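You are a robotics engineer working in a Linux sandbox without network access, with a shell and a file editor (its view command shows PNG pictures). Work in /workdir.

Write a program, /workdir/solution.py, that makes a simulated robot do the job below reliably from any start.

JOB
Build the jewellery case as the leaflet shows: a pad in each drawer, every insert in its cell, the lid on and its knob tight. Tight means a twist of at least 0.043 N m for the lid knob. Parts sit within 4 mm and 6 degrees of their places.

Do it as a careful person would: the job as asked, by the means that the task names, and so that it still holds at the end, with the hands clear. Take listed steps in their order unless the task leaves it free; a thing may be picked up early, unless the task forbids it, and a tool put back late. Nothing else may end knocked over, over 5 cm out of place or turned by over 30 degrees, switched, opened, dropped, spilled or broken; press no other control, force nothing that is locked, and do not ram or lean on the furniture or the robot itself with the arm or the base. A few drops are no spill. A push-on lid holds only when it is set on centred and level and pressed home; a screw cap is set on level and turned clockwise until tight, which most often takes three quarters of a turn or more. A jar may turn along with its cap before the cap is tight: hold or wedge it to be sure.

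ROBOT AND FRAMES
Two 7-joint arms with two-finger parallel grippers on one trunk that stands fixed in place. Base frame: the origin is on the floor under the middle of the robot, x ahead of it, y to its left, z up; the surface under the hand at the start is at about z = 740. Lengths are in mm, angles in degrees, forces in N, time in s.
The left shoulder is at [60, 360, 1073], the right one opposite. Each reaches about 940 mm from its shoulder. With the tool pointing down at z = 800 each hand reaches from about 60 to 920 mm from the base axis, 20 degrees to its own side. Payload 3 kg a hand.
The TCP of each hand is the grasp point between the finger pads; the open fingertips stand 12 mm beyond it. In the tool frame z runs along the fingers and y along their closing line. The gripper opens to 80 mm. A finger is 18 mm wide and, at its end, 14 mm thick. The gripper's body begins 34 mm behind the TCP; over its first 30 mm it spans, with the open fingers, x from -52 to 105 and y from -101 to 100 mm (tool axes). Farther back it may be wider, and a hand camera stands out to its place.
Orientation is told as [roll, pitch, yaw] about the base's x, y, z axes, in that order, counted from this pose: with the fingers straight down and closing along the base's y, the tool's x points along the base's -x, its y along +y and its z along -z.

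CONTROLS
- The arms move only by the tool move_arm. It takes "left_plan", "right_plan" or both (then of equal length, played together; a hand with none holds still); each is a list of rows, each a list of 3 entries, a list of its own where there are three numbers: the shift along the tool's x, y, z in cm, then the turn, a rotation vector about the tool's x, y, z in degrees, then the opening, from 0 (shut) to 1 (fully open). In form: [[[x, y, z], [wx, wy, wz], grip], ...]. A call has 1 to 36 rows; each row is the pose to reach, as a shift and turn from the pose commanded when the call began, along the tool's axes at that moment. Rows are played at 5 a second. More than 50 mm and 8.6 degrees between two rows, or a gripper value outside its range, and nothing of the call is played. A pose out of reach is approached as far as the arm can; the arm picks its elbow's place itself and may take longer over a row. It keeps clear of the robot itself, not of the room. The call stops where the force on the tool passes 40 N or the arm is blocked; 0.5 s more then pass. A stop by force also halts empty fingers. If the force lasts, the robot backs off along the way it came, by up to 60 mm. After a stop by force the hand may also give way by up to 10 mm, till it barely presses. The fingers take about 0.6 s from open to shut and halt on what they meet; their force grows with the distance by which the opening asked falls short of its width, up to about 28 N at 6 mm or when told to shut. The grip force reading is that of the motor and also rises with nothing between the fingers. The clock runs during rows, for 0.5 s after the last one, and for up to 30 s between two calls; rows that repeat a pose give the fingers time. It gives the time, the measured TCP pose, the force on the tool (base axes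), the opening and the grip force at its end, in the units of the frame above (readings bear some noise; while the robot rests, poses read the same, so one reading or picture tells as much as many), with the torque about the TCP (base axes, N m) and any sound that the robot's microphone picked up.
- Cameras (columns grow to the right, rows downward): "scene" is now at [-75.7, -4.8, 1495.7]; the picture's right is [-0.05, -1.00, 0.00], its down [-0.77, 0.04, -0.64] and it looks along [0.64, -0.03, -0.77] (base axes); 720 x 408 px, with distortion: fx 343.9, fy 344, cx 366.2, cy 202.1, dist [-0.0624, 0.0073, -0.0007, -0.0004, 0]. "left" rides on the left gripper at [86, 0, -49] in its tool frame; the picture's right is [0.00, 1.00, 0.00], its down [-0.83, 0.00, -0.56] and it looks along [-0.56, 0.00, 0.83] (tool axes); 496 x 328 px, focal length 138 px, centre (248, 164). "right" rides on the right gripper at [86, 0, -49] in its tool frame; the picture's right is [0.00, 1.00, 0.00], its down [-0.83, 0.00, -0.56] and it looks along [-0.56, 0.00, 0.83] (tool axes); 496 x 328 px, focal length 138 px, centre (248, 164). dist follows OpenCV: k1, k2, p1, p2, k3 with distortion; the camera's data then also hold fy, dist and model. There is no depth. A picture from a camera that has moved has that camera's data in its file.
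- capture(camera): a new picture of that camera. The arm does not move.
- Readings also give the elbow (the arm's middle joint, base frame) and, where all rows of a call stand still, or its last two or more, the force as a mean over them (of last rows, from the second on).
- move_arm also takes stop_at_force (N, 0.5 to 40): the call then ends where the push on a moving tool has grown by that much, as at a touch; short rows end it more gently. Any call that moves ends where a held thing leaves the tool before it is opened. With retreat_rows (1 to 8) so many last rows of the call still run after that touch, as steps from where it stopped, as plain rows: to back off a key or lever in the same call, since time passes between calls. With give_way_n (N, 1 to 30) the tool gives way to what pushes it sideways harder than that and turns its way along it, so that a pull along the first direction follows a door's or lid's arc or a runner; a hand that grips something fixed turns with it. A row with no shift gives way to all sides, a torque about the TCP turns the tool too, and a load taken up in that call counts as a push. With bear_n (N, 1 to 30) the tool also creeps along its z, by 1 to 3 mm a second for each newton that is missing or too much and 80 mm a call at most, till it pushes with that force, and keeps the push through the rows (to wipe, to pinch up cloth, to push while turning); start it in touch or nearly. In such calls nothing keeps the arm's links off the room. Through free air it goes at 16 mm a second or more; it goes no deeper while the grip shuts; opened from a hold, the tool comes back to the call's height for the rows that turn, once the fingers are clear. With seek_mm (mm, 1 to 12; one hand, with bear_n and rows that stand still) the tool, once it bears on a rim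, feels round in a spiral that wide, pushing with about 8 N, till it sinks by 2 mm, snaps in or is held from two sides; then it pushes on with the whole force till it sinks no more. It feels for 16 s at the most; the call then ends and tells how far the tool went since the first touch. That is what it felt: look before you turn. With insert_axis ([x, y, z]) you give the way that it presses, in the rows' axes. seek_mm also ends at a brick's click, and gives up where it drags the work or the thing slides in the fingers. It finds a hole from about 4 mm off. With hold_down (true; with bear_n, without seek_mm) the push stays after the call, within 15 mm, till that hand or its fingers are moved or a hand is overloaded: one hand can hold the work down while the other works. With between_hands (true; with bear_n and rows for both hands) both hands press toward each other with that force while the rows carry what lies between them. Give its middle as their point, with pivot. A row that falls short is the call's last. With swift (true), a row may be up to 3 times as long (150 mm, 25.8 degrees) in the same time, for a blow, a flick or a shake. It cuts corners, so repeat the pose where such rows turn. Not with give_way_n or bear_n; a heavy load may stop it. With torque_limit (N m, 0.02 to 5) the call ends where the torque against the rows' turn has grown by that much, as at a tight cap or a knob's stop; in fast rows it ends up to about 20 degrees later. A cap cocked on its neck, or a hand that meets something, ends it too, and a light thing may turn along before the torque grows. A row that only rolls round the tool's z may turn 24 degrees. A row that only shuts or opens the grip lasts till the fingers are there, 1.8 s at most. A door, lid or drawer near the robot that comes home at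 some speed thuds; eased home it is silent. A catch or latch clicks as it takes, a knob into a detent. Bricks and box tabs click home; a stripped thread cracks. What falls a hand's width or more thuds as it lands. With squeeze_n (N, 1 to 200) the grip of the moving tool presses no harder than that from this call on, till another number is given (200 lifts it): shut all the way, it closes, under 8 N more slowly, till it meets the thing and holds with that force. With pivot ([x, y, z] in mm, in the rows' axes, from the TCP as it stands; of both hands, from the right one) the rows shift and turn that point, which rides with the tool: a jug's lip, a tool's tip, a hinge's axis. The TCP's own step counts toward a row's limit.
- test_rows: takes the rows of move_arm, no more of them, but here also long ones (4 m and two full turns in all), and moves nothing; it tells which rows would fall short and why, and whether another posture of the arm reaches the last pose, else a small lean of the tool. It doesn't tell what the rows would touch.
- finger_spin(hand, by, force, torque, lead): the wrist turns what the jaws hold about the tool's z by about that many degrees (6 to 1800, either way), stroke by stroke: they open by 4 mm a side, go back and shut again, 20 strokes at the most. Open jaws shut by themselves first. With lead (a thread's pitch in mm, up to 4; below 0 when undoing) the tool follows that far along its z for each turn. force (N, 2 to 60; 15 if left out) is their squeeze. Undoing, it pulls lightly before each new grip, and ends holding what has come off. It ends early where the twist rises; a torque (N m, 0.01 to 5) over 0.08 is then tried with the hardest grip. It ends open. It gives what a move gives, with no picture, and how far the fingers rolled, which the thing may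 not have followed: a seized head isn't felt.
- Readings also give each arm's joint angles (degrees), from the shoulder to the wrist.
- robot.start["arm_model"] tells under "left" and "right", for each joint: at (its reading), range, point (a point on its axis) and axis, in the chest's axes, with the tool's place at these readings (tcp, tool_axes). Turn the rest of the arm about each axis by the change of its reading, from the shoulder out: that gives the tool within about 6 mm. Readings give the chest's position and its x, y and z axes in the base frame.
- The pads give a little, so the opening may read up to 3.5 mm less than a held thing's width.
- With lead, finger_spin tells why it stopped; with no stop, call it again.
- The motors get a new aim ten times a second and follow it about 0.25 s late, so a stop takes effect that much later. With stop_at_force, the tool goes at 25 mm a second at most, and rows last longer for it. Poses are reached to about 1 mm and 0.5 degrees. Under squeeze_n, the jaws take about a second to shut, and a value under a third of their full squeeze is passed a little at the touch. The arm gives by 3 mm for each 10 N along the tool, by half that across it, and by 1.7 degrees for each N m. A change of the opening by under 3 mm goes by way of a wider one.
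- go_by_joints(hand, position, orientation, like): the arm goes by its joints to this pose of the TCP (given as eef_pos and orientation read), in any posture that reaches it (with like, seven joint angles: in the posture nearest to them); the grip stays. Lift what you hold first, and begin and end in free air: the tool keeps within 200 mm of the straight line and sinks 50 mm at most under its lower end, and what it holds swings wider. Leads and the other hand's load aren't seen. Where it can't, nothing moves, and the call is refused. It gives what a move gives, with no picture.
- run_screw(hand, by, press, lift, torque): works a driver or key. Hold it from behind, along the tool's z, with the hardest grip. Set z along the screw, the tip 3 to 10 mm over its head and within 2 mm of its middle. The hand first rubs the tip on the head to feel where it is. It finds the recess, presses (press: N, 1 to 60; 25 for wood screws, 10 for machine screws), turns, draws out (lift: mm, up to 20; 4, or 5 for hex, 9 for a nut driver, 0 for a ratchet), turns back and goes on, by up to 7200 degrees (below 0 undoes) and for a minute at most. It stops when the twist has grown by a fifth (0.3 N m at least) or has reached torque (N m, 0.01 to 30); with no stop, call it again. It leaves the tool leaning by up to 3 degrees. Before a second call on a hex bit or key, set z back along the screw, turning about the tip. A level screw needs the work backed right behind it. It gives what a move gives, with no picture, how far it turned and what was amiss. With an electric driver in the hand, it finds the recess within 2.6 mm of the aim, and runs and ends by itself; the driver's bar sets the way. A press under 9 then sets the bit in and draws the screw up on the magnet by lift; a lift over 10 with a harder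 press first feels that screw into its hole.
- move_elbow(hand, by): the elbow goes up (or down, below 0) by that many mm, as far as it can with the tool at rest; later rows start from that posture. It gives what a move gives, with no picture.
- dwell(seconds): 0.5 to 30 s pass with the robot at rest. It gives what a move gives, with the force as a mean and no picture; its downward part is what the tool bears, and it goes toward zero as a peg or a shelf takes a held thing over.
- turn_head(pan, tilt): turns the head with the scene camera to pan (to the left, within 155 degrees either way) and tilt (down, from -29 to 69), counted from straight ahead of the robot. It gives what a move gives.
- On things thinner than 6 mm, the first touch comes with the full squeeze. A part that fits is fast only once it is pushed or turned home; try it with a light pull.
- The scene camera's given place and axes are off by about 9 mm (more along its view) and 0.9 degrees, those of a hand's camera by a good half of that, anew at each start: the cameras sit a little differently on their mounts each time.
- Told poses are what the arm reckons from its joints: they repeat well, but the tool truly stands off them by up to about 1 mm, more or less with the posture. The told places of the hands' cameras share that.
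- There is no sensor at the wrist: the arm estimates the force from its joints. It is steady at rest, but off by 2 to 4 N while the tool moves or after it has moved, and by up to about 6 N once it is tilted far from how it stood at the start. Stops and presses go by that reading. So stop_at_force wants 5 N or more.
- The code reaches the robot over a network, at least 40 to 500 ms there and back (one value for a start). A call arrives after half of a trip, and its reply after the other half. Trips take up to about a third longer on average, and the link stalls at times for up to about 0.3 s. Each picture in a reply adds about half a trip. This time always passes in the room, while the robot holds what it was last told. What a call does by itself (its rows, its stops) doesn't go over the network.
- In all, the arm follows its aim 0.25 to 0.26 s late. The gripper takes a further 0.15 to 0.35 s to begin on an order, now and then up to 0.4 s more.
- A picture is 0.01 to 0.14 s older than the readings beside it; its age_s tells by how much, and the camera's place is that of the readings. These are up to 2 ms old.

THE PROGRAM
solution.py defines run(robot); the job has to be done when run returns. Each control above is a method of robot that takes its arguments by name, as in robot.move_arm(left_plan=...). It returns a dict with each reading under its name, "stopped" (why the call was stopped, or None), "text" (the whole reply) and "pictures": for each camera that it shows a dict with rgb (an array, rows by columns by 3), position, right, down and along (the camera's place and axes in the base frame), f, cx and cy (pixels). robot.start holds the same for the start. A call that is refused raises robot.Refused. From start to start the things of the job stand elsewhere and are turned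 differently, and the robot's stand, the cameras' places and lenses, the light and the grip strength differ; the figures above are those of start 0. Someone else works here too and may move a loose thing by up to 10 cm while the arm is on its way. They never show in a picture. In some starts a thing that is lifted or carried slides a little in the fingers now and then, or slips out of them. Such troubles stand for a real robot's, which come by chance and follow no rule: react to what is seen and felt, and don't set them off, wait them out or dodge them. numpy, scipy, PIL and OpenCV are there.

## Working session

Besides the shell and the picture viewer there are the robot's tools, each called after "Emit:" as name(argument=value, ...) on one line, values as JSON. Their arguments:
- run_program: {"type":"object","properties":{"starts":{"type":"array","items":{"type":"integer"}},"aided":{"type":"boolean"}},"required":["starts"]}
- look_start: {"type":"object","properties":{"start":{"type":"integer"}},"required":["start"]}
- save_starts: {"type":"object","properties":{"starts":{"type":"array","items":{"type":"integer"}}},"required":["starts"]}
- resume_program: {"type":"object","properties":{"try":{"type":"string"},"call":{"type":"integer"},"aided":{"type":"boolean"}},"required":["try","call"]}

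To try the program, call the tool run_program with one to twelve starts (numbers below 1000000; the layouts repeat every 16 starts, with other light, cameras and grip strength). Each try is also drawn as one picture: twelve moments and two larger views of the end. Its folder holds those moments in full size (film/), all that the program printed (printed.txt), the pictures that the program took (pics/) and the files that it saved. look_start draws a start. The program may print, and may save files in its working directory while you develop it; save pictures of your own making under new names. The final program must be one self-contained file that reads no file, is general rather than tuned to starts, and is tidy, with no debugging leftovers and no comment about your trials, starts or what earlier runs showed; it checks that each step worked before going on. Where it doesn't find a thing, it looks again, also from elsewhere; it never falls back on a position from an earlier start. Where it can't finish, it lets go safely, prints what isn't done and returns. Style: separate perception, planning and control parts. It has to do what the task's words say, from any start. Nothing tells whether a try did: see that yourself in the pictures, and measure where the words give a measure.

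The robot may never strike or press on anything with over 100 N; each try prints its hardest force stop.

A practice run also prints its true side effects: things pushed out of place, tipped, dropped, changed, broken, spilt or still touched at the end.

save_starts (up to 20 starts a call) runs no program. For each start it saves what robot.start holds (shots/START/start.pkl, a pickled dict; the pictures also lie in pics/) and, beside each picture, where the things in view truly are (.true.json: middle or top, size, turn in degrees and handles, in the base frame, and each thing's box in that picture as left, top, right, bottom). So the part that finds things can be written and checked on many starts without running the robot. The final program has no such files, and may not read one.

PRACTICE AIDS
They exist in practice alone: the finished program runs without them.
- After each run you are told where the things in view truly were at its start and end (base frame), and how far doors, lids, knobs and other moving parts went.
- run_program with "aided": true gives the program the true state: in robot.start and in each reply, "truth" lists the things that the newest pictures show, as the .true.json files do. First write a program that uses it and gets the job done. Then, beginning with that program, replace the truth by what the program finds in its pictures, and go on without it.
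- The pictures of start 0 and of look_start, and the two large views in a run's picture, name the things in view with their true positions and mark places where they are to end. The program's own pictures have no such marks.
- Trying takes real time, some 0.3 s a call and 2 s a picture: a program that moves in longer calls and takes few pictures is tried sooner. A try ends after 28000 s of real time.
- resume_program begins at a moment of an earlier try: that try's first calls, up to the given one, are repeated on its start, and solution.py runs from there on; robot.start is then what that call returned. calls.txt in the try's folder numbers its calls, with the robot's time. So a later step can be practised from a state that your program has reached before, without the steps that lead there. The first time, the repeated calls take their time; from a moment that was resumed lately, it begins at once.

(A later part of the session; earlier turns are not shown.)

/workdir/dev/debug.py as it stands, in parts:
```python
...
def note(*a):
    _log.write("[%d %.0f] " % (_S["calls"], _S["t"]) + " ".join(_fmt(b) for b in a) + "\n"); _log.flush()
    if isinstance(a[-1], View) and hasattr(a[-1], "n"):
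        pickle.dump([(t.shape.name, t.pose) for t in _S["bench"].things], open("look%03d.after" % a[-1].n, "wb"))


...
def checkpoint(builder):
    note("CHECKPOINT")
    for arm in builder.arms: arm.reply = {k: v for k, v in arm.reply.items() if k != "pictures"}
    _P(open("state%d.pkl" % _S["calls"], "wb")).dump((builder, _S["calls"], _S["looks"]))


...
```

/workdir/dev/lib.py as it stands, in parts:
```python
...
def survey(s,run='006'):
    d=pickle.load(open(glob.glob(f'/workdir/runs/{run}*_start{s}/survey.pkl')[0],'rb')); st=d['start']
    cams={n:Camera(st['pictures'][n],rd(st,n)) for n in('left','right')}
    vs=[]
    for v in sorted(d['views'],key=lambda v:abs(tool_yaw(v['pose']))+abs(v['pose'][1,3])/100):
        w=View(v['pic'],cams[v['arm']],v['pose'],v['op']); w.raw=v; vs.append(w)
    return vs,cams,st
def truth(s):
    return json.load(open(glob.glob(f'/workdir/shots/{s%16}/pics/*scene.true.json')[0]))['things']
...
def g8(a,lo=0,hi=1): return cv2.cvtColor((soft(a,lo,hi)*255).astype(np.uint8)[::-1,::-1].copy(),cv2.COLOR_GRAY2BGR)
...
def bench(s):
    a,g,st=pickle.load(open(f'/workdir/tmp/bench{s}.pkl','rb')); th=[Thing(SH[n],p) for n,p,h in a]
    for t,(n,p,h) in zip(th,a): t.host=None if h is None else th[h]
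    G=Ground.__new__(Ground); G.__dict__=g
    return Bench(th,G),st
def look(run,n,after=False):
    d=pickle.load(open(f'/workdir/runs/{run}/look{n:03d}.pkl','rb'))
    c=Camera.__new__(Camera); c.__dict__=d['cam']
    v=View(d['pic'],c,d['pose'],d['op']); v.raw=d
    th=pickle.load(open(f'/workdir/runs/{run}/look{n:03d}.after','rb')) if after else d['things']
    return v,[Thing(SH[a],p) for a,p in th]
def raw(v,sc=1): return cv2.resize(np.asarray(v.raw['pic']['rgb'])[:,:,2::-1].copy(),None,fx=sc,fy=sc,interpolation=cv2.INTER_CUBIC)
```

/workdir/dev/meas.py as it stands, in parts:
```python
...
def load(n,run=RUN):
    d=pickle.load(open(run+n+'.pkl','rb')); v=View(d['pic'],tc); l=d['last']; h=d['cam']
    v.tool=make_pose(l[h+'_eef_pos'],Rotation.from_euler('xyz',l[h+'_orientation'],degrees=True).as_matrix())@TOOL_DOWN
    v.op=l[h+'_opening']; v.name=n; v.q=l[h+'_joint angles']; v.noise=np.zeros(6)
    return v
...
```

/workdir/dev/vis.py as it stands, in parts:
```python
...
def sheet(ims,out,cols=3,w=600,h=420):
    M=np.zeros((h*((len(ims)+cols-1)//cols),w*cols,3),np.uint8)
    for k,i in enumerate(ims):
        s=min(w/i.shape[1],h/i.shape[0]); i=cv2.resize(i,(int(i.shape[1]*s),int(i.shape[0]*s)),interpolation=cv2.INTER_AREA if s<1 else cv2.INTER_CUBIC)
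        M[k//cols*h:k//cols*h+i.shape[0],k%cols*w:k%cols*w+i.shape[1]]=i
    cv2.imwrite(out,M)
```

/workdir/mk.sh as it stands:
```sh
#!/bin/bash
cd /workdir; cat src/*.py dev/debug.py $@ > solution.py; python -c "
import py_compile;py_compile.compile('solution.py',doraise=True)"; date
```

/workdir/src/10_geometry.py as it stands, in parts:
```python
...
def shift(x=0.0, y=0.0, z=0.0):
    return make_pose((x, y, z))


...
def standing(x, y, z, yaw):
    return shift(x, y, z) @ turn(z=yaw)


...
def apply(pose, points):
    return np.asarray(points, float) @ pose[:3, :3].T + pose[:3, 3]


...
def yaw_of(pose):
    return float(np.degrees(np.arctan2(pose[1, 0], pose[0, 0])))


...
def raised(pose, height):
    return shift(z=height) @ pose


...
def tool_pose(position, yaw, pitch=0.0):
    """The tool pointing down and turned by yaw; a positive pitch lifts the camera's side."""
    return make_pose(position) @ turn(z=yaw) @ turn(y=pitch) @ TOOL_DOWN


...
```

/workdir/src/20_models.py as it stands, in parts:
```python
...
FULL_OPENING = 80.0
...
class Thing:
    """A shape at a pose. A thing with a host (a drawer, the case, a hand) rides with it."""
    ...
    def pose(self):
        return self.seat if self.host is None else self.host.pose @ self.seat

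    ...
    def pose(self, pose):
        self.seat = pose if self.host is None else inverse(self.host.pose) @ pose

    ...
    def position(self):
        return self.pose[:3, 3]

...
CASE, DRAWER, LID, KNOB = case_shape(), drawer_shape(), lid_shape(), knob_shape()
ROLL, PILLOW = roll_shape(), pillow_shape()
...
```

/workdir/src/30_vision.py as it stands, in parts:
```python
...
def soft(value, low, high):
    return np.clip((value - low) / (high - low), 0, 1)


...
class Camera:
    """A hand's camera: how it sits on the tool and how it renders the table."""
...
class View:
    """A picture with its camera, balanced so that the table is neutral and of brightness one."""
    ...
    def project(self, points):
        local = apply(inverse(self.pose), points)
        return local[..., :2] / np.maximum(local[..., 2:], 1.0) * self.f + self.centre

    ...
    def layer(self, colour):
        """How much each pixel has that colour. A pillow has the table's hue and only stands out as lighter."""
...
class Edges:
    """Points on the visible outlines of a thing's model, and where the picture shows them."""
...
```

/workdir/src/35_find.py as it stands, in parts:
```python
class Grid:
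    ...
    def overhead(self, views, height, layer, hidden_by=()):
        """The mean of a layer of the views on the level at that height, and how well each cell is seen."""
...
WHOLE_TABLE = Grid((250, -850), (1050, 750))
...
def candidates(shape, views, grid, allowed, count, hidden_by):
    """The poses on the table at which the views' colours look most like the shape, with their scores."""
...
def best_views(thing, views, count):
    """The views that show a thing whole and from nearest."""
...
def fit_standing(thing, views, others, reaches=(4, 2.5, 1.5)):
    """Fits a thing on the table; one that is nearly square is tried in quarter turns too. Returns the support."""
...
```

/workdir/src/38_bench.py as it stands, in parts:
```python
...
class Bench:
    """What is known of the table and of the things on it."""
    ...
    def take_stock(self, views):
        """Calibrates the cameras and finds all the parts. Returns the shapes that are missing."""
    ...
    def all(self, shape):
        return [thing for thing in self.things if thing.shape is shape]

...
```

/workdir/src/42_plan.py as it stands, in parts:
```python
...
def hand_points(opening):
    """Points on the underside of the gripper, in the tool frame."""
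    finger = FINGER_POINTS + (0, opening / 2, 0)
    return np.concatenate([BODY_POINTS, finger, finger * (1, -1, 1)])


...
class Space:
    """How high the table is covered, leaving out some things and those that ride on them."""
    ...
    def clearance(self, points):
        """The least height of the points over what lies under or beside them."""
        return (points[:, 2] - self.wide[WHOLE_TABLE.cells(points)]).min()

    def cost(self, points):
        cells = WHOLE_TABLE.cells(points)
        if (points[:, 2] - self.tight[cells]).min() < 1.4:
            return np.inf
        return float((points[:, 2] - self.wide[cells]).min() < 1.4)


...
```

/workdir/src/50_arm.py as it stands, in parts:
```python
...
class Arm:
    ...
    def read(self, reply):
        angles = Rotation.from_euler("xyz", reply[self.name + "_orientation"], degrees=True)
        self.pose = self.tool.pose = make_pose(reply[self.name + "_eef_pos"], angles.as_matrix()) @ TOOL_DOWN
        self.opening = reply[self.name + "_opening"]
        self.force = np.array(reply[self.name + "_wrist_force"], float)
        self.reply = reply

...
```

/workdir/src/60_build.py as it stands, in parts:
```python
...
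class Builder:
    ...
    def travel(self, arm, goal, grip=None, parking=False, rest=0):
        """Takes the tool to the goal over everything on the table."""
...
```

```bash
cd /workdir && python - <<'E'
import json,glob
for s in (2,6):
  for t in json.load(open(glob.glob(f'/workdir/shots/{s}/pics/*scene.true.json')[0]))['things']:
    if 'pillow' in t['name']: print(s,t)
E
cat > tmp/a1.py <<'E'
exec(open('/workdir/dev/lib.py').read())
ims=[]
for run,n in [('008_start6',58),('008_start6',59),('008_start6',60),('008_start5',11)]+[('009_start2',k) for k in (10,11,12,13)]:
    v,th=look(run,n,run<'009')
    p=min([t for t in th if t.shape is PILLOW],key=lambda t:np.linalg.norm(t.position-v.pose[:3,3]))
    tr=min([t for t in truth(int(run.split('start')[1])) if 'pillow' in t['name']],key=lambda t:np.linalg.norm(np.array(t['middle'])[:2]-p.position[:2]))
    c=v.project(p.position+(0,0,13)).astype(int)
    a=v.image[c[1]-40:c[1]+40,c[0]-40:c[0]+40].mean(2)
    ims.append(cv2.cvtColor(cv2.resize((soft(a,*np.percentile(a,(1,99.5)))*255).astype(np.uint8),None,fx=6,fy=6,interpolation=cv2.INTER_CUBIC),cv2.COLOR_GRAY2BGR))
    print(run,n,p.position,yaw_of(p.pose),tr['middle'],tr.get('turn_degrees',tr.get('yaw')),v.pose[:3,3]-p.position, np.percentile(a,(1,99.5)))
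sheet(ims,'tmp/o.png',4,480,480)
E
python tmp/a1.py
```

```text
2 {'name': 'watch pillow', 'centre': [607.0, -427.0, 753.0], 'size': [49.0, 46.0, 26.0], 'yaw': 170.0, 'tilt': 0, 'foot_top_z': [740.0, 766.0], 'box': [504, 200, 523, 219]}
2 {'name': 'watch pillow', 'centre': [547.0, -255.0, 753.0], 'size': [49.0, 46.0, 26.0], 'yaw': -99.0, 'tilt': 0, 'foot_top_z': [740.0, 766.0], 'box': [447, 218, 466, 237]}
6 {'name': 'watch pillow', 'centre': [464.0, -214.0, 753.0], 'size': [49.0, 46.0, 26.0], 'yaw': -133.0, 'tilt': 0, 'foot_top_z': [740.0, 766.0], 'box': [426, 213, 446, 233]}
6 {'name': 'watch pillow', 'centre': [377.0, -211.0, 753.0], 'size': [49.0, 46.0, 26.0], 'yaw': 128.0, 'tilt': 0, 'foot_top_z': [740.0, 766.0], 'box': [428, 237, 450, 258]}Traceback (most recent call last):
  File "/workdir/tmp/a1.py", line 6, in <module>
    tr=min([t for t in truth(int(run.split('start')[1])) if 'pillow' in t['name']],key=lambda t:np.linalg.norm(np.array(t['middle'])[:2]-p.position[:2]))
  File "/workdir/tmp/a1.py", line 6, in <lambda>
    tr=min([t for t in truth(int(run.split('start')[1])) if 'pillow' in t['name']],key=lambda t:np.linalg.norm(np.array(t['middle'])[:2]-p.position[:2]))
                                                                                                                        ~^^^^^^^^^^
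KeyError: 'middle'
```

View /workdir/tmp/o.png

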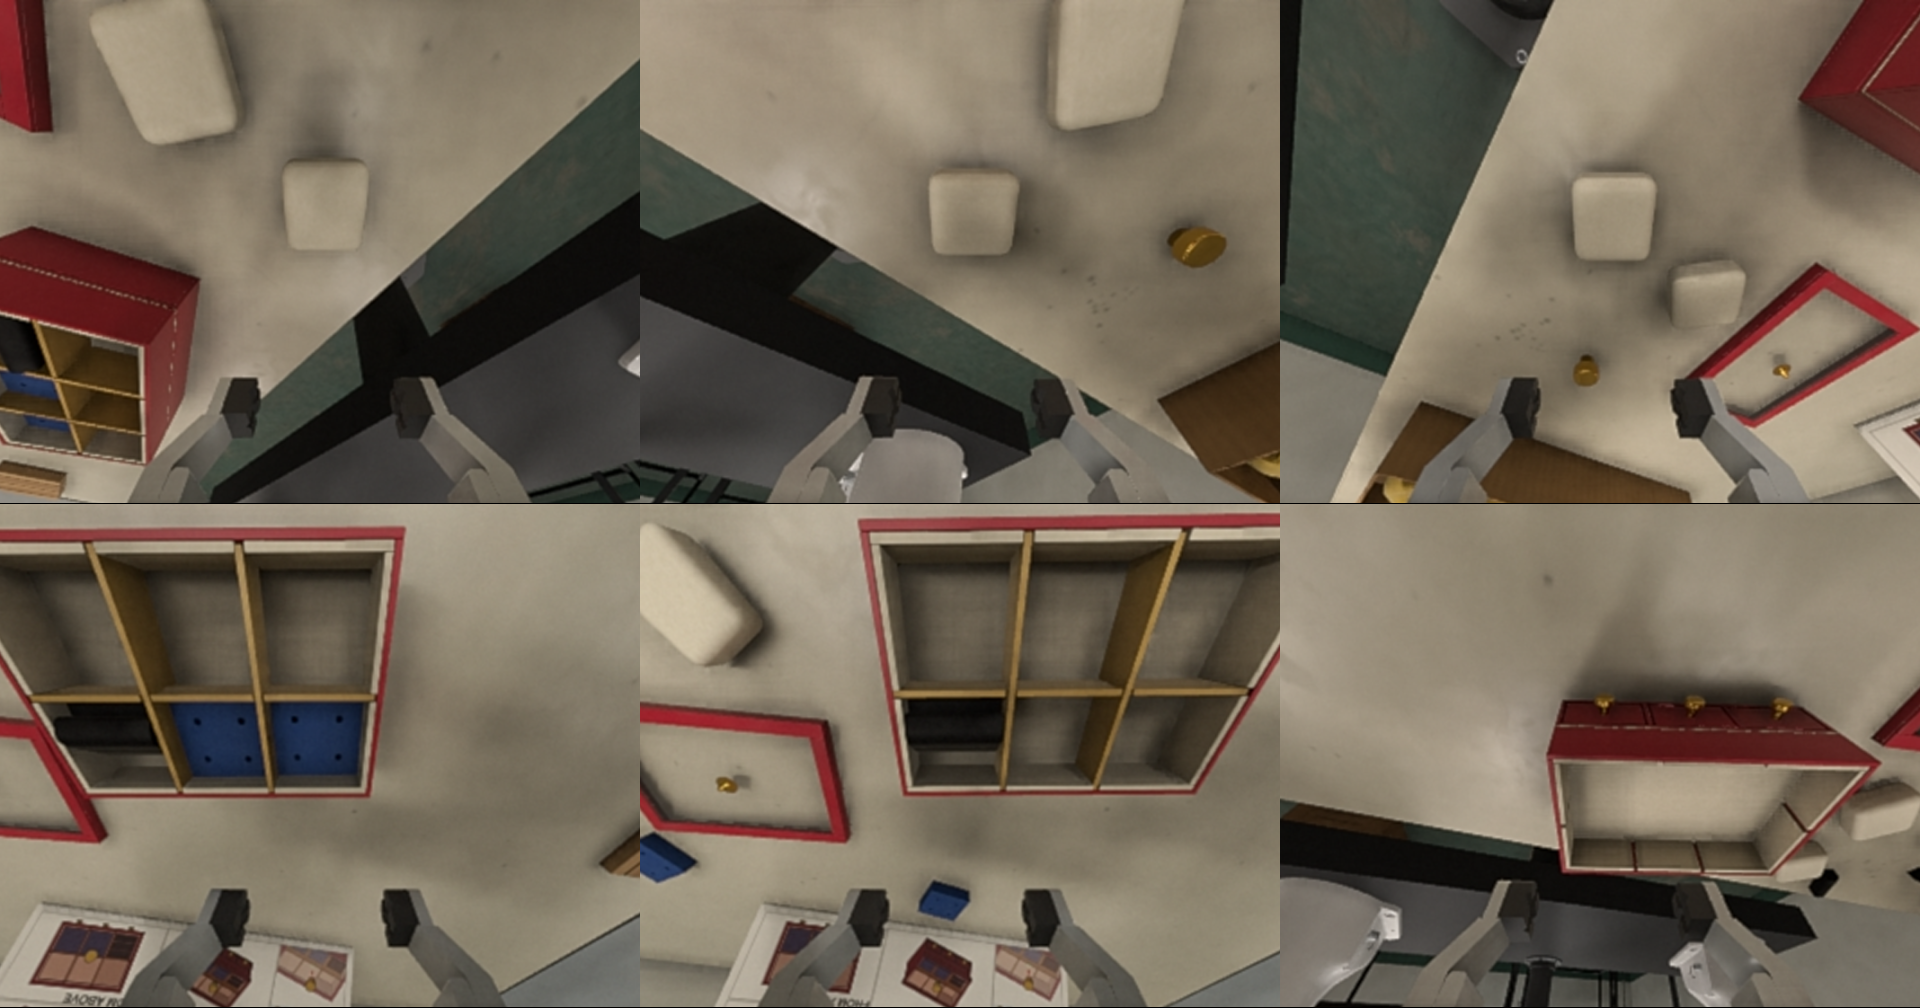

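```bash
cd /workdir && cat > tmp/a1.py <<'E'
exec(open('/workdir/dev/lib.py').read())
ims=[]
for run,n in [('008_start6',58),('008_start6',59),('008_start6',60),('008_start5',11)]+[('009_start2',k) for k in (10,11,12,13)]:
    v,th=look(run,n,run<'009')
    p=min([t for t in th if t.shape is PILLOW],key=lambda t:np.linalg.norm(t.position-v.pose[:3,3]))
    c=[t for t in truth(int(run.split('start')[1])) if 'pillow' in t['name']]
    tr=min(c,key=lambda t:np.linalg.norm(np.array(t['centre'])[:2]-p.position[:2]))
    print(run,n,p.position,yaw_of(p.pose),tr['centre'],tr['yaw'],v.pose[:3,3]-p.position)
    p.pose=standing(*tr['centre'][:2],740,tr['yaw'])
    c=v.project(p.position+(0,0,13)).astype(int)
    a=v.image[c[1]-40:c[1]+40,c[0]-40:c[0]+40].mean(2)
    im=cv2.cvtColor(cv2.resize((soft(a,*np.percentile(a,(1,99.5)))*255).astype(np.uint8),None,fx=6,fy=6,interpolation=cv2.INTER_CUBIC),cv2.COLOR_GRAY2BGR)
    e=Edges(v,p)
    for q in v.project(apply(p.pose,e.points)): cv2.circle(im,tuple(np.rint((q-c+40+.5)*6-.5).astype(int).tolist()),1,(0,0,255),-1)
    ims.append(im)
sheet(ims,'tmp/o.png',4,480,480)
E
python tmp/a1.py
```

```text
008_start6 58 [ 377.23 -208.67  740.  ] -142.45649879563595 [377.0, -211.0, 753.0] 128.0 [ 25.87 -33.1  161.83]
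008_start6 59 [ 374.12 -211.78  740.  ] -52.335874126608196 [377.0, -211.0, 753.0] 128.0 [ 33.12  33.72 161.97]
008_start6 60 [ 376.15 -210.36  740.  ] -52.427588406627756 [377.0, -211.0, 753.0] 128.0 [-35.06  32.38 162.12]
008_start5 11 [463.69 111.62 740.  ] 137.75449951806587 [463.0, 112.0, 753.0] 49.0 [-32.47  24.17 158.99]
009_start2 10 [ 547.3  -255.16  740.  ] 80.28828919116145 [547.0, -255.0, 753.0] -99.0 [ -5.89 -29.71 158.26]
009_start2 11 [ 547.3  -255.16  740.  ] 80.28828919116145 [547.0, -255.0, 753.0] -99.0 [ 29.6   -5.9  158.34]
009_start2 12 [ 605.92 -424.9   740.  ] 78.52077801339165 [607.0, -427.0, 753.0] 170.0 [ -5.62 -28.82 158.28]
009_start2 13 [ 605.92 -424.9   740.  ] 78.52077801339165 [607.0, -427.0, 753.0] 170.0 [-29.29   5.94 158.27]
```

View /workdir/tmp/o.png

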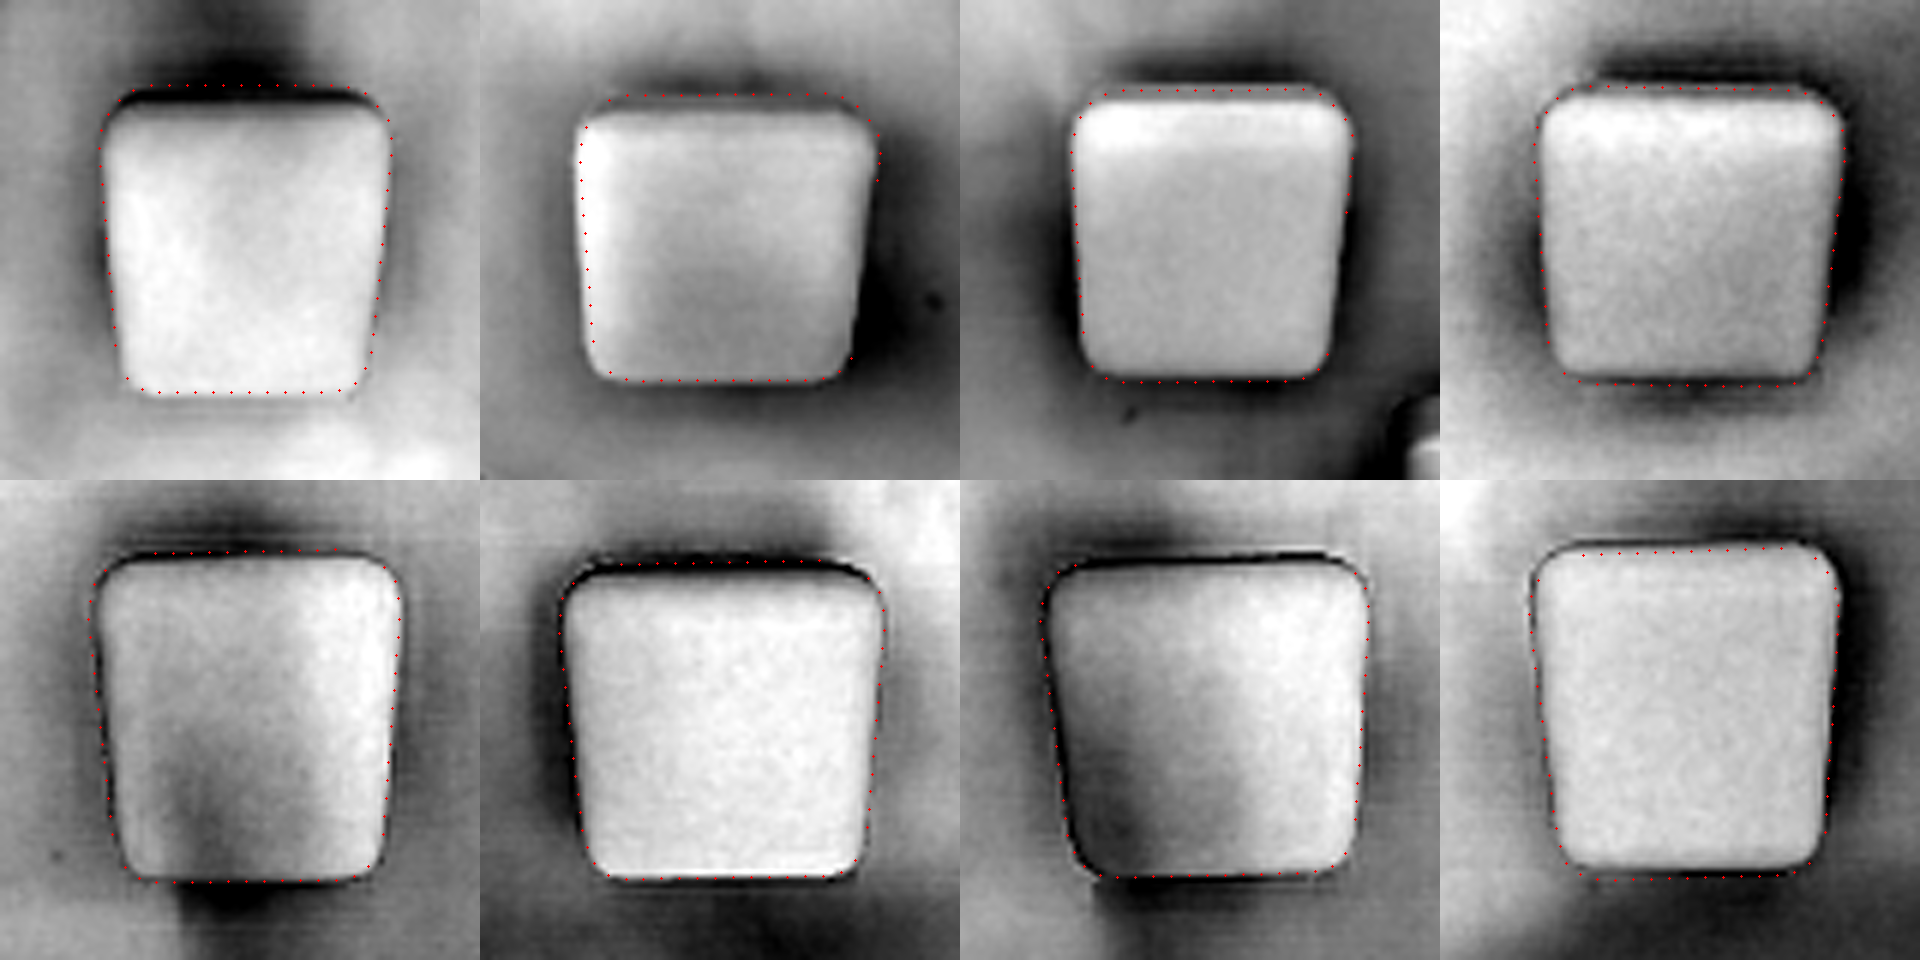

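```bash
cd /workdir && cat > dev/x2.py <<'E'

def experiment(b):
    b.survey(); checkpoint(b)
    note("things", [(t.shape.name, t.position[:2], yaw_of(t.pose)) for t in b.bench.things])
    space, points = Space(b.bench), hand_points(FULL_OPENING)
    for thing in b.bench.all(PILLOW):
        for arm in sorted(b.arms, key=lambda a: np.linalg.norm(a.reach.shoulder[:2] - thing.position[:2]))[:1]:
            for yaw in (0, 90, 180, 270):
                tool = thing.pose @ tool_pose((0, 0, 72), yaw) @ shift(-78)
                tool = raised(tool, max(0, 12 - space.clearance(apply(tool, points))))
                if arm.reach.cost(tool) < np.inf and tool[2, 3] < 860:
                    b.travel(arm, tool, rest=3)
                    note("pillow", thing.position, yaw, tool[2, 3], arm.look())
E
./mk.sh dev/x2.py
```

```text
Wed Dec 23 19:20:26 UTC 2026
```

Emit:
run_program(starts=[8,9,10,11,12,13,14,15])

```text
start 8: the program ran to its end; ended at 49 s after 22 calls; force stops 0; side effects: none; picture: runs/010_start8/film.png
truly, at the start (base frame, mm): jewellery case middle [522.0, -72.0, 774.0], turned 97.0 degrees; small drawer middle [433.0, 156.0, 755.0], turned 135.0 degrees; drawer pad middle [736.0, -66.0, 748.0], turned -177.0 degrees; small drawer middle [800.0, 221.0, 755.0], turned 95.0 degrees; drawer pad middle [571.0, 151.0, 748.0], turned 29.0 degrees; small drawer middle [398.0, 3.0, 755.0], turned 178.0 degrees; drawer pad middle [690.0, 57.0, 748.0], turned 138.0 degrees; long divider middle [567.0, 359.0, 759.0], turned -3.0 degrees; short divider middle [565.0, 327.0, 759.0], turned -3.0 degrees; short divider middle [563.0, 295.0, 759.0], turned -3.0 degrees; ring roll middle [630.0, -555.0, 748.0], turned 61.0 degrees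; ring roll middle [440.0, -410.0, 748.0], turned -20.0 degrees; ring roll middle [670.0, -403.0, 748.0], turned -20.0 degrees; watch pillow middle [419.0, -230.0, 753.0], turned 89.0 degrees; stud pad middle [648.0, -131.0, 748.0], turned -73.0 degrees; watch pillow middle [532.0, -452.0, 753.0], turned 56.0 degrees
truly, at the end (base frame, mm): jewellery case middle [522.0, -72.0, 774.0], turned 97.0 degrees; small drawer middle [433.0, 156.0, 755.0], turned 135.0 degrees; drawer pad middle [736.0, -66.0, 748.0], turned -177.0 degrees; small drawer middle [800.0, 221.0, 755.0], turned 95.0 degrees; drawer pad middle [571.0, 151.0, 748.0], turned 29.0 degrees; small drawer middle [398.0, 3.0, 755.0], turned 178.0 degrees; drawer pad middle [690.0, 57.0, 748.0], turned 138.0 degrees; long divider middle [567.0, 359.0, 759.0], turned -3.0 degrees; short divider middle [565.0, 327.0, 759.0], turned -3.0 degrees; short divider middle [563.0, 295.0, 759.0], turned -3.0 degrees; ring roll middle [630.0, -555.0, 748.0], turned 61.0 degrees; ring roll middle [440.0, -410.0, 748.0], turned -20.0 degrees; ring roll middle [670.0, -403.0, 748.0], turned -20.0 degrees; watch pillow middle [419.0, -230.0, 753.0], turned 89.0 degrees; stud pad middle [648.0, -131.0, 748.0], turned -73.0 degrees; watch pillow middle [532.0, -452.0, 753.0], turned 56.0 degrees
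Traceback (most recent call last):
  File "solution.py", line 1628, in run
    globals().get("experiment", Builder.build)(builder)
    ~~~~~~~~~~~~~~~~~~~~~~~~~~~~~~~~~~~~~~~~~~^^^^^^^^^
  File "solution.py", line 1634, in experiment
    b.survey(); checkpoint(b)
    ~~~~~~~~^^
  File "solution.py", line 1361, in survey
    raise Trouble("not found: " + ", ".join(shape.name for shape in missing))
<run_path>.Trouble: not found: case

start 9: the program ran to its end; ended at 94 s after 36 calls; force stops 0; side effects: none; picture: runs/010_start9/film.png
truly, at the start (base frame, mm): jewellery case middle [729.0, -62.0, 774.0], turned -82.0 degrees; small drawer middle [564.0, -113.0, 755.0], turned 90.0 degrees; drawer pad middle [773.0, 89.0, 748.0], turned -87.0 degrees; small drawer middle [531.0, 102.0, 755.0], turned -139.0 degrees; drawer pad middle [745.0, 200.0, 748.0], turned 141.0 degrees; small drawer middle [482.0, 234.0, 755.0], turned -80.0 degrees; drawer pad middle [744.0, 311.0, 748.0], turned -82.0 degrees; long divider middle [496.0, 413.0, 759.0], turned 6.0 degrees; short divider middle [499.0, 381.0, 759.0], turned 6.0 degrees; short divider middle [502.0, 349.0, 759.0], turned 6.0 degrees; ring roll middle [488.0, -358.0, 748.0], turned -91.0 degrees; ring roll middle [687.0, -512.0, 748.0], turned -44.0 degrees; ring roll middle [646.0, -406.0, 748.0], turned -60.0 degrees; watch pillow middle [463.0, -9.0, 753.0], turned 169.0 degrees; stud pad middle [640.0, -202.0, 748.0], turned -109.0 degrees; watch pillow middle [608.0, -288.0, 753.0], turned -36.0 degrees
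truly, at the end (base frame, mm): jewellery case middle [729.0, -62.0, 774.0], turned -82.0 degrees; small drawer middle [564.0, -113.0, 755.0], turned 90.0 degrees; drawer pad middle [773.0, 89.0, 748.0], turned -87.0 degrees; small drawer middle [531.0, 102.0, 755.0], turned -139.0 degrees; drawer pad middle [745.0, 200.0, 748.0], turned 141.0 degrees; small drawer middle [482.0, 234.0, 755.0], turned -80.0 degrees; drawer pad middle [744.0, 311.0, 748.0], turned -82.0 degrees; long divider middle [496.0, 413.0, 759.0], turned 6.0 degrees; short divider middle [499.0, 381.0, 759.0], turned 6.0 degrees; short divider middle [502.0, 349.0, 759.0], turned 6.0 degrees; ring roll middle [488.0, -358.0, 748.0], turned -91.0 degrees; ring roll middle [687.0, -512.0, 748.0], turned -44.0 degrees; ring roll middle [646.0, -406.0, 748.0], turned -60.0 degrees; watch pillow middle [463.0, -9.0, 753.0], turned 169.0 degrees; stud pad middle [640.0, -202.0, 748.0], turned -109.0 degrees; watch pillow middle [608.0, -288.0, 753.0], turned -36.0 degrees

start 10: the program ran to its end; ended at 100 s after 35 calls; force stops 0; side effects: none; picture: runs/010_start10/film.png
truly, at the start (base frame, mm): jewellery case middle [732.0, -2.0, 774.0], turned -115.0 degrees; small drawer middle [532.0, 120.0, 755.0], turned 174.0 degrees; drawer pad middle [639.0, 160.0, 748.0], turned -86.0 degrees; small drawer middle [497.0, 267.0, 755.0], turned -99.0 degrees; drawer pad middle [669.0, 237.0, 748.0], turned 81.0 degrees; small drawer middle [463.0, 398.0, 755.0], turned -18.0 degrees; drawer pad middle [832.0, 340.0, 748.0], turned 125.0 degrees; long divider middle [601.0, 480.0, 759.0], turned -7.0 degrees; short divider middle [597.0, 448.0, 759.0], turned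 -7.0 degrees; short divider middle [593.0, 416.0, 759.0], turned -7.0 degrees; ring roll middle [562.0, -22.0, 748.0], turned -115.0 degrees; ring roll middle [478.0, -218.0, 748.0], turned 20.0 degrees; ring roll middle [465.0, -133.0, 748.0], turned -78.0 degrees; watch pillow middle [565.0, -105.0, 753.0], turned -128.0 degrees; stud pad middle [553.0, -270.0, 748.0], turned -50.0 degrees; watch pillow middle [659.0, -325.0, 753.0], turned -73.0 degrees
truly, at the end (base frame, mm): jewellery case middle [732.0, -2.0, 774.0], turned -115.0 degrees; small drawer middle [532.0, 120.0, 755.0], turned 174.0 degrees; drawer pad middle [639.0, 160.0, 748.0], turned -86.0 degrees; small drawer middle [497.0, 267.0, 755.0], turned -99.0 degrees; drawer pad middle [669.0, 237.0, 748.0], turned 81.0 degrees; small drawer middle [463.0, 398.0, 755.0], turned -18.0 degrees; drawer pad middle [832.0, 340.0, 748.0], turned 125.0 degrees; long divider middle [601.0, 480.0, 759.0], turned -7.0 degrees; short divider middle [597.0, 448.0, 759.0], turned -7.0 degrees; short divider middle [593.0, 416.0, 759.0], turned -7.0 degrees; ring roll middle [562.0, -22.0, 748.0], turned -115.0 degrees; ring roll middle [478.0, -218.0, 748.0], turned 20.0 degrees; ring roll middle [465.0, -133.0, 748.0], turned -78.0 degrees; watch pillow middle [565.0, -105.0, 753.0], turned -128.0 degrees; stud pad middle [553.0, -270.0, 748.0], turned -50.0 degrees; watch pillow middle [621.0, -359.0, 753.0], turned -76.0 degrees

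start 11: the program ran to its end; ended at 114 s after 40 calls; force stops 0; side effects: none; picture: runs/010_start11/film.png
truly, at the start (base frame, mm): jewellery case middle [653.0, -131.0, 774.0], turned -165.0 degrees; small drawer middle [493.0, 16.0, 755.0], turned -89.0 degrees; drawer pad middle [628.0, 46.0, 748.0], turned -80.0 degrees; small drawer middle [480.0, 106.0, 755.0], turned -87.0 degrees; drawer pad middle [729.0, 39.0, 748.0], turned -177.0 degrees; small drawer middle [428.0, 181.0, 755.0], turned -94.0 degrees; drawer pad middle [751.0, 211.0, 748.0], turned 3.0 degrees; long divider middle [550.0, 317.0, 759.0], turned -8.0 degrees; short divider middle [546.0, 285.0, 759.0], turned -8.0 degrees; short divider middle [542.0, 254.0, 759.0], turned -8.0 degrees; ring roll middle [431.0, -433.0, 748.0], turned 121.0 degrees; ring roll middle [568.0, -487.0, 748.0], turned -128.0 degrees; ring roll middle [700.0, -566.0, 748.0], turned -168.0 degrees; watch pillow middle [432.0, -268.0, 753.0], turned 76.0 degrees; stud pad middle [512.0, -296.0, 748.0], turned -76.0 degrees; watch pillow middle [523.0, -582.0, 753.0], turned 42.0 degrees
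truly, at the end (base frame, mm): jewellery case middle [653.0, -131.0, 774.0], turned -165.0 degrees; small drawer middle [493.0, 16.0, 755.0], turned -89.0 degrees; drawer pad middle [628.0, 46.0, 748.0], turned -80.0 degrees; small drawer middle [480.0, 106.0, 755.0], turned -87.0 degrees; drawer pad middle [729.0, 39.0, 748.0], turned -177.0 degrees; small drawer middle [428.0, 181.0, 755.0], turned -94.0 degrees; drawer pad middle [751.0, 211.0, 748.0], turned 3.0 degrees; long divider middle [550.0, 317.0, 759.0], turned -8.0 degrees; short divider middle [546.0, 285.0, 759.0], turned -8.0 degrees; short divider middle [542.0, 254.0, 759.0], turned -8.0 degrees; ring roll middle [431.0, -433.0, 748.0], turned 121.0 degrees; ring roll middle [568.0, -487.0, 748.0], turned -128.0 degrees; watch pillow middle [432.0, -268.0, 753.0], turned 76.0 degrees; stud pad middle [512.0, -296.0, 748.0], turned -76.0 degrees; watch pillow middle [523.0, -582.0, 753.0], turned 42.0 degrees; stud pad middle [416.0, -119.0, 748.0], turned 178.0 degrees

start 12: the program ran to its end; ended at 116 s after 43 calls; force stops 0; side effects: none; picture: runs/010_start12/film.png
truly, at the start (base frame, mm): jewellery case middle [789.0, 56.0, 774.0], turned -167.0 degrees; small drawer middle [576.0, 74.0, 755.0], turned 31.0 degrees; drawer pad middle [851.0, 194.0, 748.0], turned -84.0 degrees; small drawer middle [545.0, 207.0, 755.0], turned -109.0 degrees; drawer pad middle [703.0, 215.0, 748.0], turned -93.0 degrees; small drawer middle [489.0, 356.0, 755.0], turned -166.0 degrees; drawer pad middle [767.0, 351.0, 748.0], turned -73.0 degrees; long divider middle [598.0, 451.0, 759.0], turned 5.0 degrees; short divider middle [601.0, 419.0, 759.0], turned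 5.0 degrees; short divider middle [604.0, 387.0, 759.0], turned 5.0 degrees; ring roll middle [614.0, -62.0, 748.0], turned 37.0 degrees; ring roll middle [602.0, -137.0, 748.0], turned -128.0 degrees; ring roll middle [503.0, -340.0, 748.0], turned -8.0 degrees; watch pillow middle [613.0, -238.0, 753.0], turned 171.0 degrees; stud pad middle [790.0, -448.0, 748.0], turned 95.0 degrees; watch pillow middle [713.0, -333.0, 753.0], turned 76.0 degrees
truly, at the end (base frame, mm): jewellery case middle [789.0, 56.0, 774.0], turned -167.0 degrees; small drawer middle [576.0, 74.0, 755.0], turned 31.0 degrees; drawer pad middle [851.0, 194.0, 748.0], turned -84.0 degrees; small drawer middle [545.0, 207.0, 755.0], turned -109.0 degrees; drawer pad middle [703.0, 215.0, 748.0], turned -93.0 degrees; small drawer middle [489.0, 356.0, 755.0], turned -166.0 degrees; drawer pad middle [767.0, 351.0, 748.0], turned -73.0 degrees; long divider middle [598.0, 451.0, 759.0], turned 5.0 degrees; short divider middle [601.0, 419.0, 759.0], turned 5.0 degrees; short divider middle [604.0, 387.0, 759.0], turned 5.0 degrees; ring roll middle [614.0, -62.0, 748.0], turned 37.0 degrees; ring roll middle [602.0, -137.0, 748.0], turned -128.0 degrees; ring roll middle [503.0, -340.0, 748.0], turned -8.0 degrees; watch pillow middle [613.0, -238.0, 753.0], turned 171.0 degrees; stud pad middle [790.0, -448.0, 748.0], turned 95.0 degrees; watch pillow middle [713.0, -333.0, 753.0], turned 76.0 degrees

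start 13: the program ran to its end; ended at 102 s after 36 calls; force stops 0; side effects: none; picture: runs/010_start13/film.png
truly, at the start (base frame, mm): jewellery case middle [756.0, 11.0, 774.0], turned 28.0 degrees; small drawer middle [626.0, 157.0, 755.0], turned -77.0 degrees; drawer pad middle [496.0, -11.0, 748.0], turned -10.0 degrees; small drawer middle [556.0, 243.0, 755.0], turned -88.0 degrees; drawer pad middle [782.0, 220.0, 748.0], turned -71.0 degrees; small drawer middle [612.0, 328.0, 755.0], turned -96.0 degrees; drawer pad middle [848.0, 310.0, 748.0], turned 88.0 degrees; long divider middle [711.0, 461.0, 759.0], turned 9.0 degrees; short divider middle [716.0, 430.0, 759.0], turned 9.0 degrees; short divider middle [721.0, 398.0, 759.0], turned 9.0 degrees; ring roll middle [586.0, -42.0, 748.0], turned -86.0 degrees; ring roll middle [683.0, -243.0, 748.0], turned -109.0 degrees; ring roll middle [768.0, -181.0, 748.0], turned 92.0 degrees; watch pillow middle [561.0, -274.0, 753.0], turned -17.0 degrees; stud pad middle [604.0, -169.0, 748.0], turned -9.0 degrees; watch pillow middle [555.0, -428.0, 753.0], turned 134.0 degrees
truly, at the end (base frame, mm): jewellery case middle [756.0, 11.0, 774.0], turned 28.0 degrees; small drawer middle [626.0, 157.0, 755.0], turned -77.0 degrees; drawer pad middle [496.0, -11.0, 748.0], turned -10.0 degrees; small drawer middle [556.0, 243.0, 755.0], turned -88.0 degrees; drawer pad middle [782.0, 220.0, 748.0], turned -71.0 degrees; small drawer middle [612.0, 328.0, 755.0], turned -96.0 degrees; drawer pad middle [848.0, 310.0, 748.0], turned 88.0 degrees; long divider middle [711.0, 461.0, 759.0], turned 9.0 degrees; short divider middle [716.0, 430.0, 759.0], turned 9.0 degrees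; short divider middle [721.0, 398.0, 759.0], turned 9.0 degrees; ring roll middle [586.0, -42.0, 748.0], turned -86.0 degrees; ring roll middle [683.0, -243.0, 748.0], turned -109.0 degrees; ring roll middle [768.0, -181.0, 748.0], turned 92.0 degrees; watch pillow middle [561.0, -274.0, 753.0], turned -17.0 degrees; stud pad middle [604.0, -169.0, 748.0], turned -9.0 degrees; watch pillow middle [555.0, -428.0, 753.0], turned 134.0 degrees

start 14: the program ran to its end; ended at 103 s after 41 calls; force stops 0; side effects: none; picture: runs/010_start14/film.png
truly, at the start (base frame, mm): jewellery case middle [711.0, -164.0, 774.0], turned -93.0 degrees; small drawer middle [440.0, 75.0, 755.0], turned 171.0 degrees; drawer pad middle [735.0, 80.0, 748.0], turned -9.0 degrees; small drawer middle [501.0, -107.0, 755.0], turned -14.0 degrees; drawer pad middle [624.0, 162.0, 748.0], turned 97.0 degrees; small drawer middle [463.0, 239.0, 755.0], turned -140.0 degrees; drawer pad middle [623.0, 7.0, 748.0], turned 164.0 degrees; long divider middle [627.0, 308.0, 759.0], turned 6.0 degrees; short divider middle [631.0, 277.0, 759.0], turned 6.0 degrees; short divider middle [634.0, 245.0, 759.0], turned 6.0 degrees; ring roll middle [573.0, -561.0, 748.0], turned 109.0 degrees; ring roll middle [506.0, -571.0, 748.0], turned -48.0 degrees; ring roll middle [792.0, -346.0, 748.0], turned -125.0 degrees; watch pillow middle [456.0, -311.0, 753.0], turned 103.0 degrees; stud pad middle [585.0, -246.0, 748.0], turned -162.0 degrees; watch pillow middle [493.0, -461.0, 753.0], turned 93.0 degrees
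truly, at the end (base frame, mm): jewellery case middle [711.0, -164.0, 774.0], turned -93.0 degrees; small drawer middle [440.0, 75.0, 755.0], turned 171.0 degrees; drawer pad middle [735.0, 80.0, 748.0], turned -9.0 degrees; small drawer middle [501.0, -107.0, 755.0], turned -14.0 degrees; drawer pad middle [624.0, 162.0, 748.0], turned 97.0 degrees; small drawer middle [463.0, 239.0, 755.0], turned -140.0 degrees; drawer pad middle [623.0, 7.0, 748.0], turned 164.0 degrees; long divider middle [627.0, 308.0, 759.0], turned 6.0 degrees; short divider middle [631.0, 277.0, 759.0], turned 6.0 degrees; short divider middle [634.0, 245.0, 759.0], turned 6.0 degrees; ring roll middle [573.0, -561.0, 748.0], turned 109.0 degrees; ring roll middle [506.0, -571.0, 748.0], turned -48.0 degrees; ring roll middle [792.0, -346.0, 748.0], turned -125.0 degrees; watch pillow middle [456.0, -311.0, 753.0], turned 103.0 degrees; stud pad middle [585.0, -246.0, 748.0], turned -162.0 degrees; watch pillow middle [493.0, -461.0, 753.0], turned 93.0 degrees

start 15: the program ran to its end; ended at 108 s after 40 calls; force stops 0; side effects: none; picture: runs/010_start15/film.png
truly, at the start (base frame, mm): jewellery case middle [745.0, -22.0, 774.0], turned -23.0 degrees; small drawer middle [501.0, 86.0, 755.0], turned -93.0 degrees; drawer pad middle [541.0, -20.0, 748.0], turned -50.0 degrees; small drawer middle [618.0, 181.0, 755.0], turned -89.0 degrees; drawer pad middle [720.0, 300.0, 748.0], turned -109.0 degrees; small drawer middle [460.0, 286.0, 755.0], turned -154.0 degrees; drawer pad middle [759.0, 153.0, 748.0], turned 7.0 degrees; long divider middle [587.0, 431.0, 759.0], turned 1.0 degrees; short divider middle [587.0, 399.0, 759.0], turned 1.0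 degrees; short divider middle [588.0, 367.0, 759.0], turned 1.0 degrees; ring roll middle [521.0, -235.0, 748.0], turned -17.0 degrees; ring roll middle [651.0, -411.0, 748.0], turned -116.0 degrees; ring roll middle [583.0, -505.0, 748.0], turned 158.0 degrees; watch pillow middle [590.0, -159.0, 753.0], turned -176.0 degrees; stud pad middle [512.0, -394.0, 748.0], turned 140.0 degrees; watch pillow middle [485.0, -156.0, 753.0], turned 168.0 degrees
truly, at the end (base frame, mm): jewellery case middle [745.0, -22.0, 774.0], turned -23.0 degrees; small drawer middle [501.0, 86.0, 755.0], turned -93.0 degrees; drawer pad middle [541.0, -20.0, 748.0], turned -50.0 degrees; small drawer middle [618.0, 181.0, 755.0], turned -89.0 degrees; drawer pad middle [720.0, 300.0, 748.0], turned -109.0 degrees; small drawer middle [460.0, 286.0, 755.0], turned -154.0 degrees; drawer pad middle [759.0, 153.0, 748.0], turned 7.0 degrees; long divider middle [587.0, 431.0, 759.0], turned 1.0 degrees; short divider middle [587.0, 399.0, 759.0], turned 1.0 degrees; short divider middle [588.0, 367.0, 759.0], turned 1.0 degrees; ring roll middle [521.0, -235.0, 748.0], turned -17.0 degrees; ring roll middle [651.0, -411.0, 748.0], turned -116.0 degrees; ring roll middle [583.0, -505.0, 748.0], turned 158.0 degrees; watch pillow middle [612.0, -244.0, 753.0], turned 178.0 degrees; stud pad middle [512.0, -394.0, 748.0], turned 140.0 degrees; watch pillow middle [485.0, -156.0, 753.0], turned 168.0 degrees
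```

```bash
cd /workdir && cat >> dev/lib.py <<'E'
def survey2(run,n=10):
    "fresh (uncalibrated) survey views of a run"
    cams={}; vs=[]
    for k in range(n):
        d=pickle.load(open(f'/workdir/runs/{run}/look{k:03d}.pkl','rb'))
        if d['arm'] not in cams:
            c=Camera.__new__(Camera); c.told_mount=c.mount=d['cam']['told_mount']; c.table_colour=None; cams[d['arm']]=c
        v=View(d['pic'],cams[d['arm']],d['pose'],d['op']); v.raw=d; vs.append(v)
    return vs,cams
E
cat > tmp/a2.py <<'E'
exec(open('/workdir/dev/lib.py').read())
vs,cams=survey2('010_start8')
b=Bench(); print([s.name for s in b.take_stock(vs)])
print([(t.shape.name,t.position[:2].round(),round(yaw_of(t.pose))) for t in b.things])
for sc,p in candidates(CASE,vs,WHOLE_TABLE,b.ground.room>8,7,[]):
    t=Thing(CASE,p); ch=best_views(t,vs,4); s=fit_standing(t,ch,[]) if ch else -1
    print(round(sc,2),p[:2,3],yaw_of(p),t.position,yaw_of(t.pose),s)
pic,w=WHOLE_TABLE.overhead(vs,63.6,lambda v:v.layer('red'))
sheet([g8(pic),g8(b.ground.room,0,40)]+[raw(vs[k]) for k in (0,1,5,6)],'tmp/o.png',3,640,430)
E
python tmp/a2.py
```

```text
['case']
[('rack', array([565., 327.]), -3), ('lid', array([ 655., -276.]), 97), ('drawer', array([398.,  -2.]), 178), ('drawer', array([429., 152.]), 135), ('drawer', array([795., 220.]), 94), ('drawer pad', array([736., -67.]), 3), ('drawer pad', array([571., 150.]), 29), ('drawer pad', array([690.,  56.]), 138), ('watch pillow', array([ 418., -230.]), 89), ('watch pillow', array([ 531., -452.]), 55), ('stud pad', array([ 648., -131.]), 107), ('stud pad', array([ 421., -353.]), 5), ('knob', array([ 448., -559.]), 56), ('ring roll', array([ 631., -556.]), 62), ('ring roll', array([ 670., -404.]), 160), ('ring roll', array([ 440., -411.]), 160), ('long divider',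 array([567., 359.]), -3), ('short divider', array([565., 327.]), -3), ('short divider', array([564., 295.]), -3)]
0.23 [ 650.  -282.5] 94.74820957692882 [ 653.24 -281.76  740.  ] 96.71445888532298 0.14788732394366197
0.2 [ 647.5 -252.5] 94.74820957692882 [ 649.91 -253.4   740.  ] 96.76269481089759 0.15485074626865672
0.19 [ 652.5 -305. ] 94.74820957692882 [ 655.84 -303.93  740.  ] 96.57442545948142 0.12393887945670629
0.18 [477.5   5. ] 179.52292340891773 [479.63   3.05 740.  ] 178.7765564252432 0.08878504672897196
0.18 [477.5 -10. ] 179.52292340891773 [479.32 -11.04 740.  ] 178.48816620841015 0.09921259842519685
0.18 [477.5  22.5] 179.52292340891773 [480.    21.95 740.  ] 178.01986260704928 0.10403726708074534
0.17 [450.  -22.5] 89.76146170445887 [450.08 -22.31 740.  ] 88.76895456621135 0.09957325746799431
```

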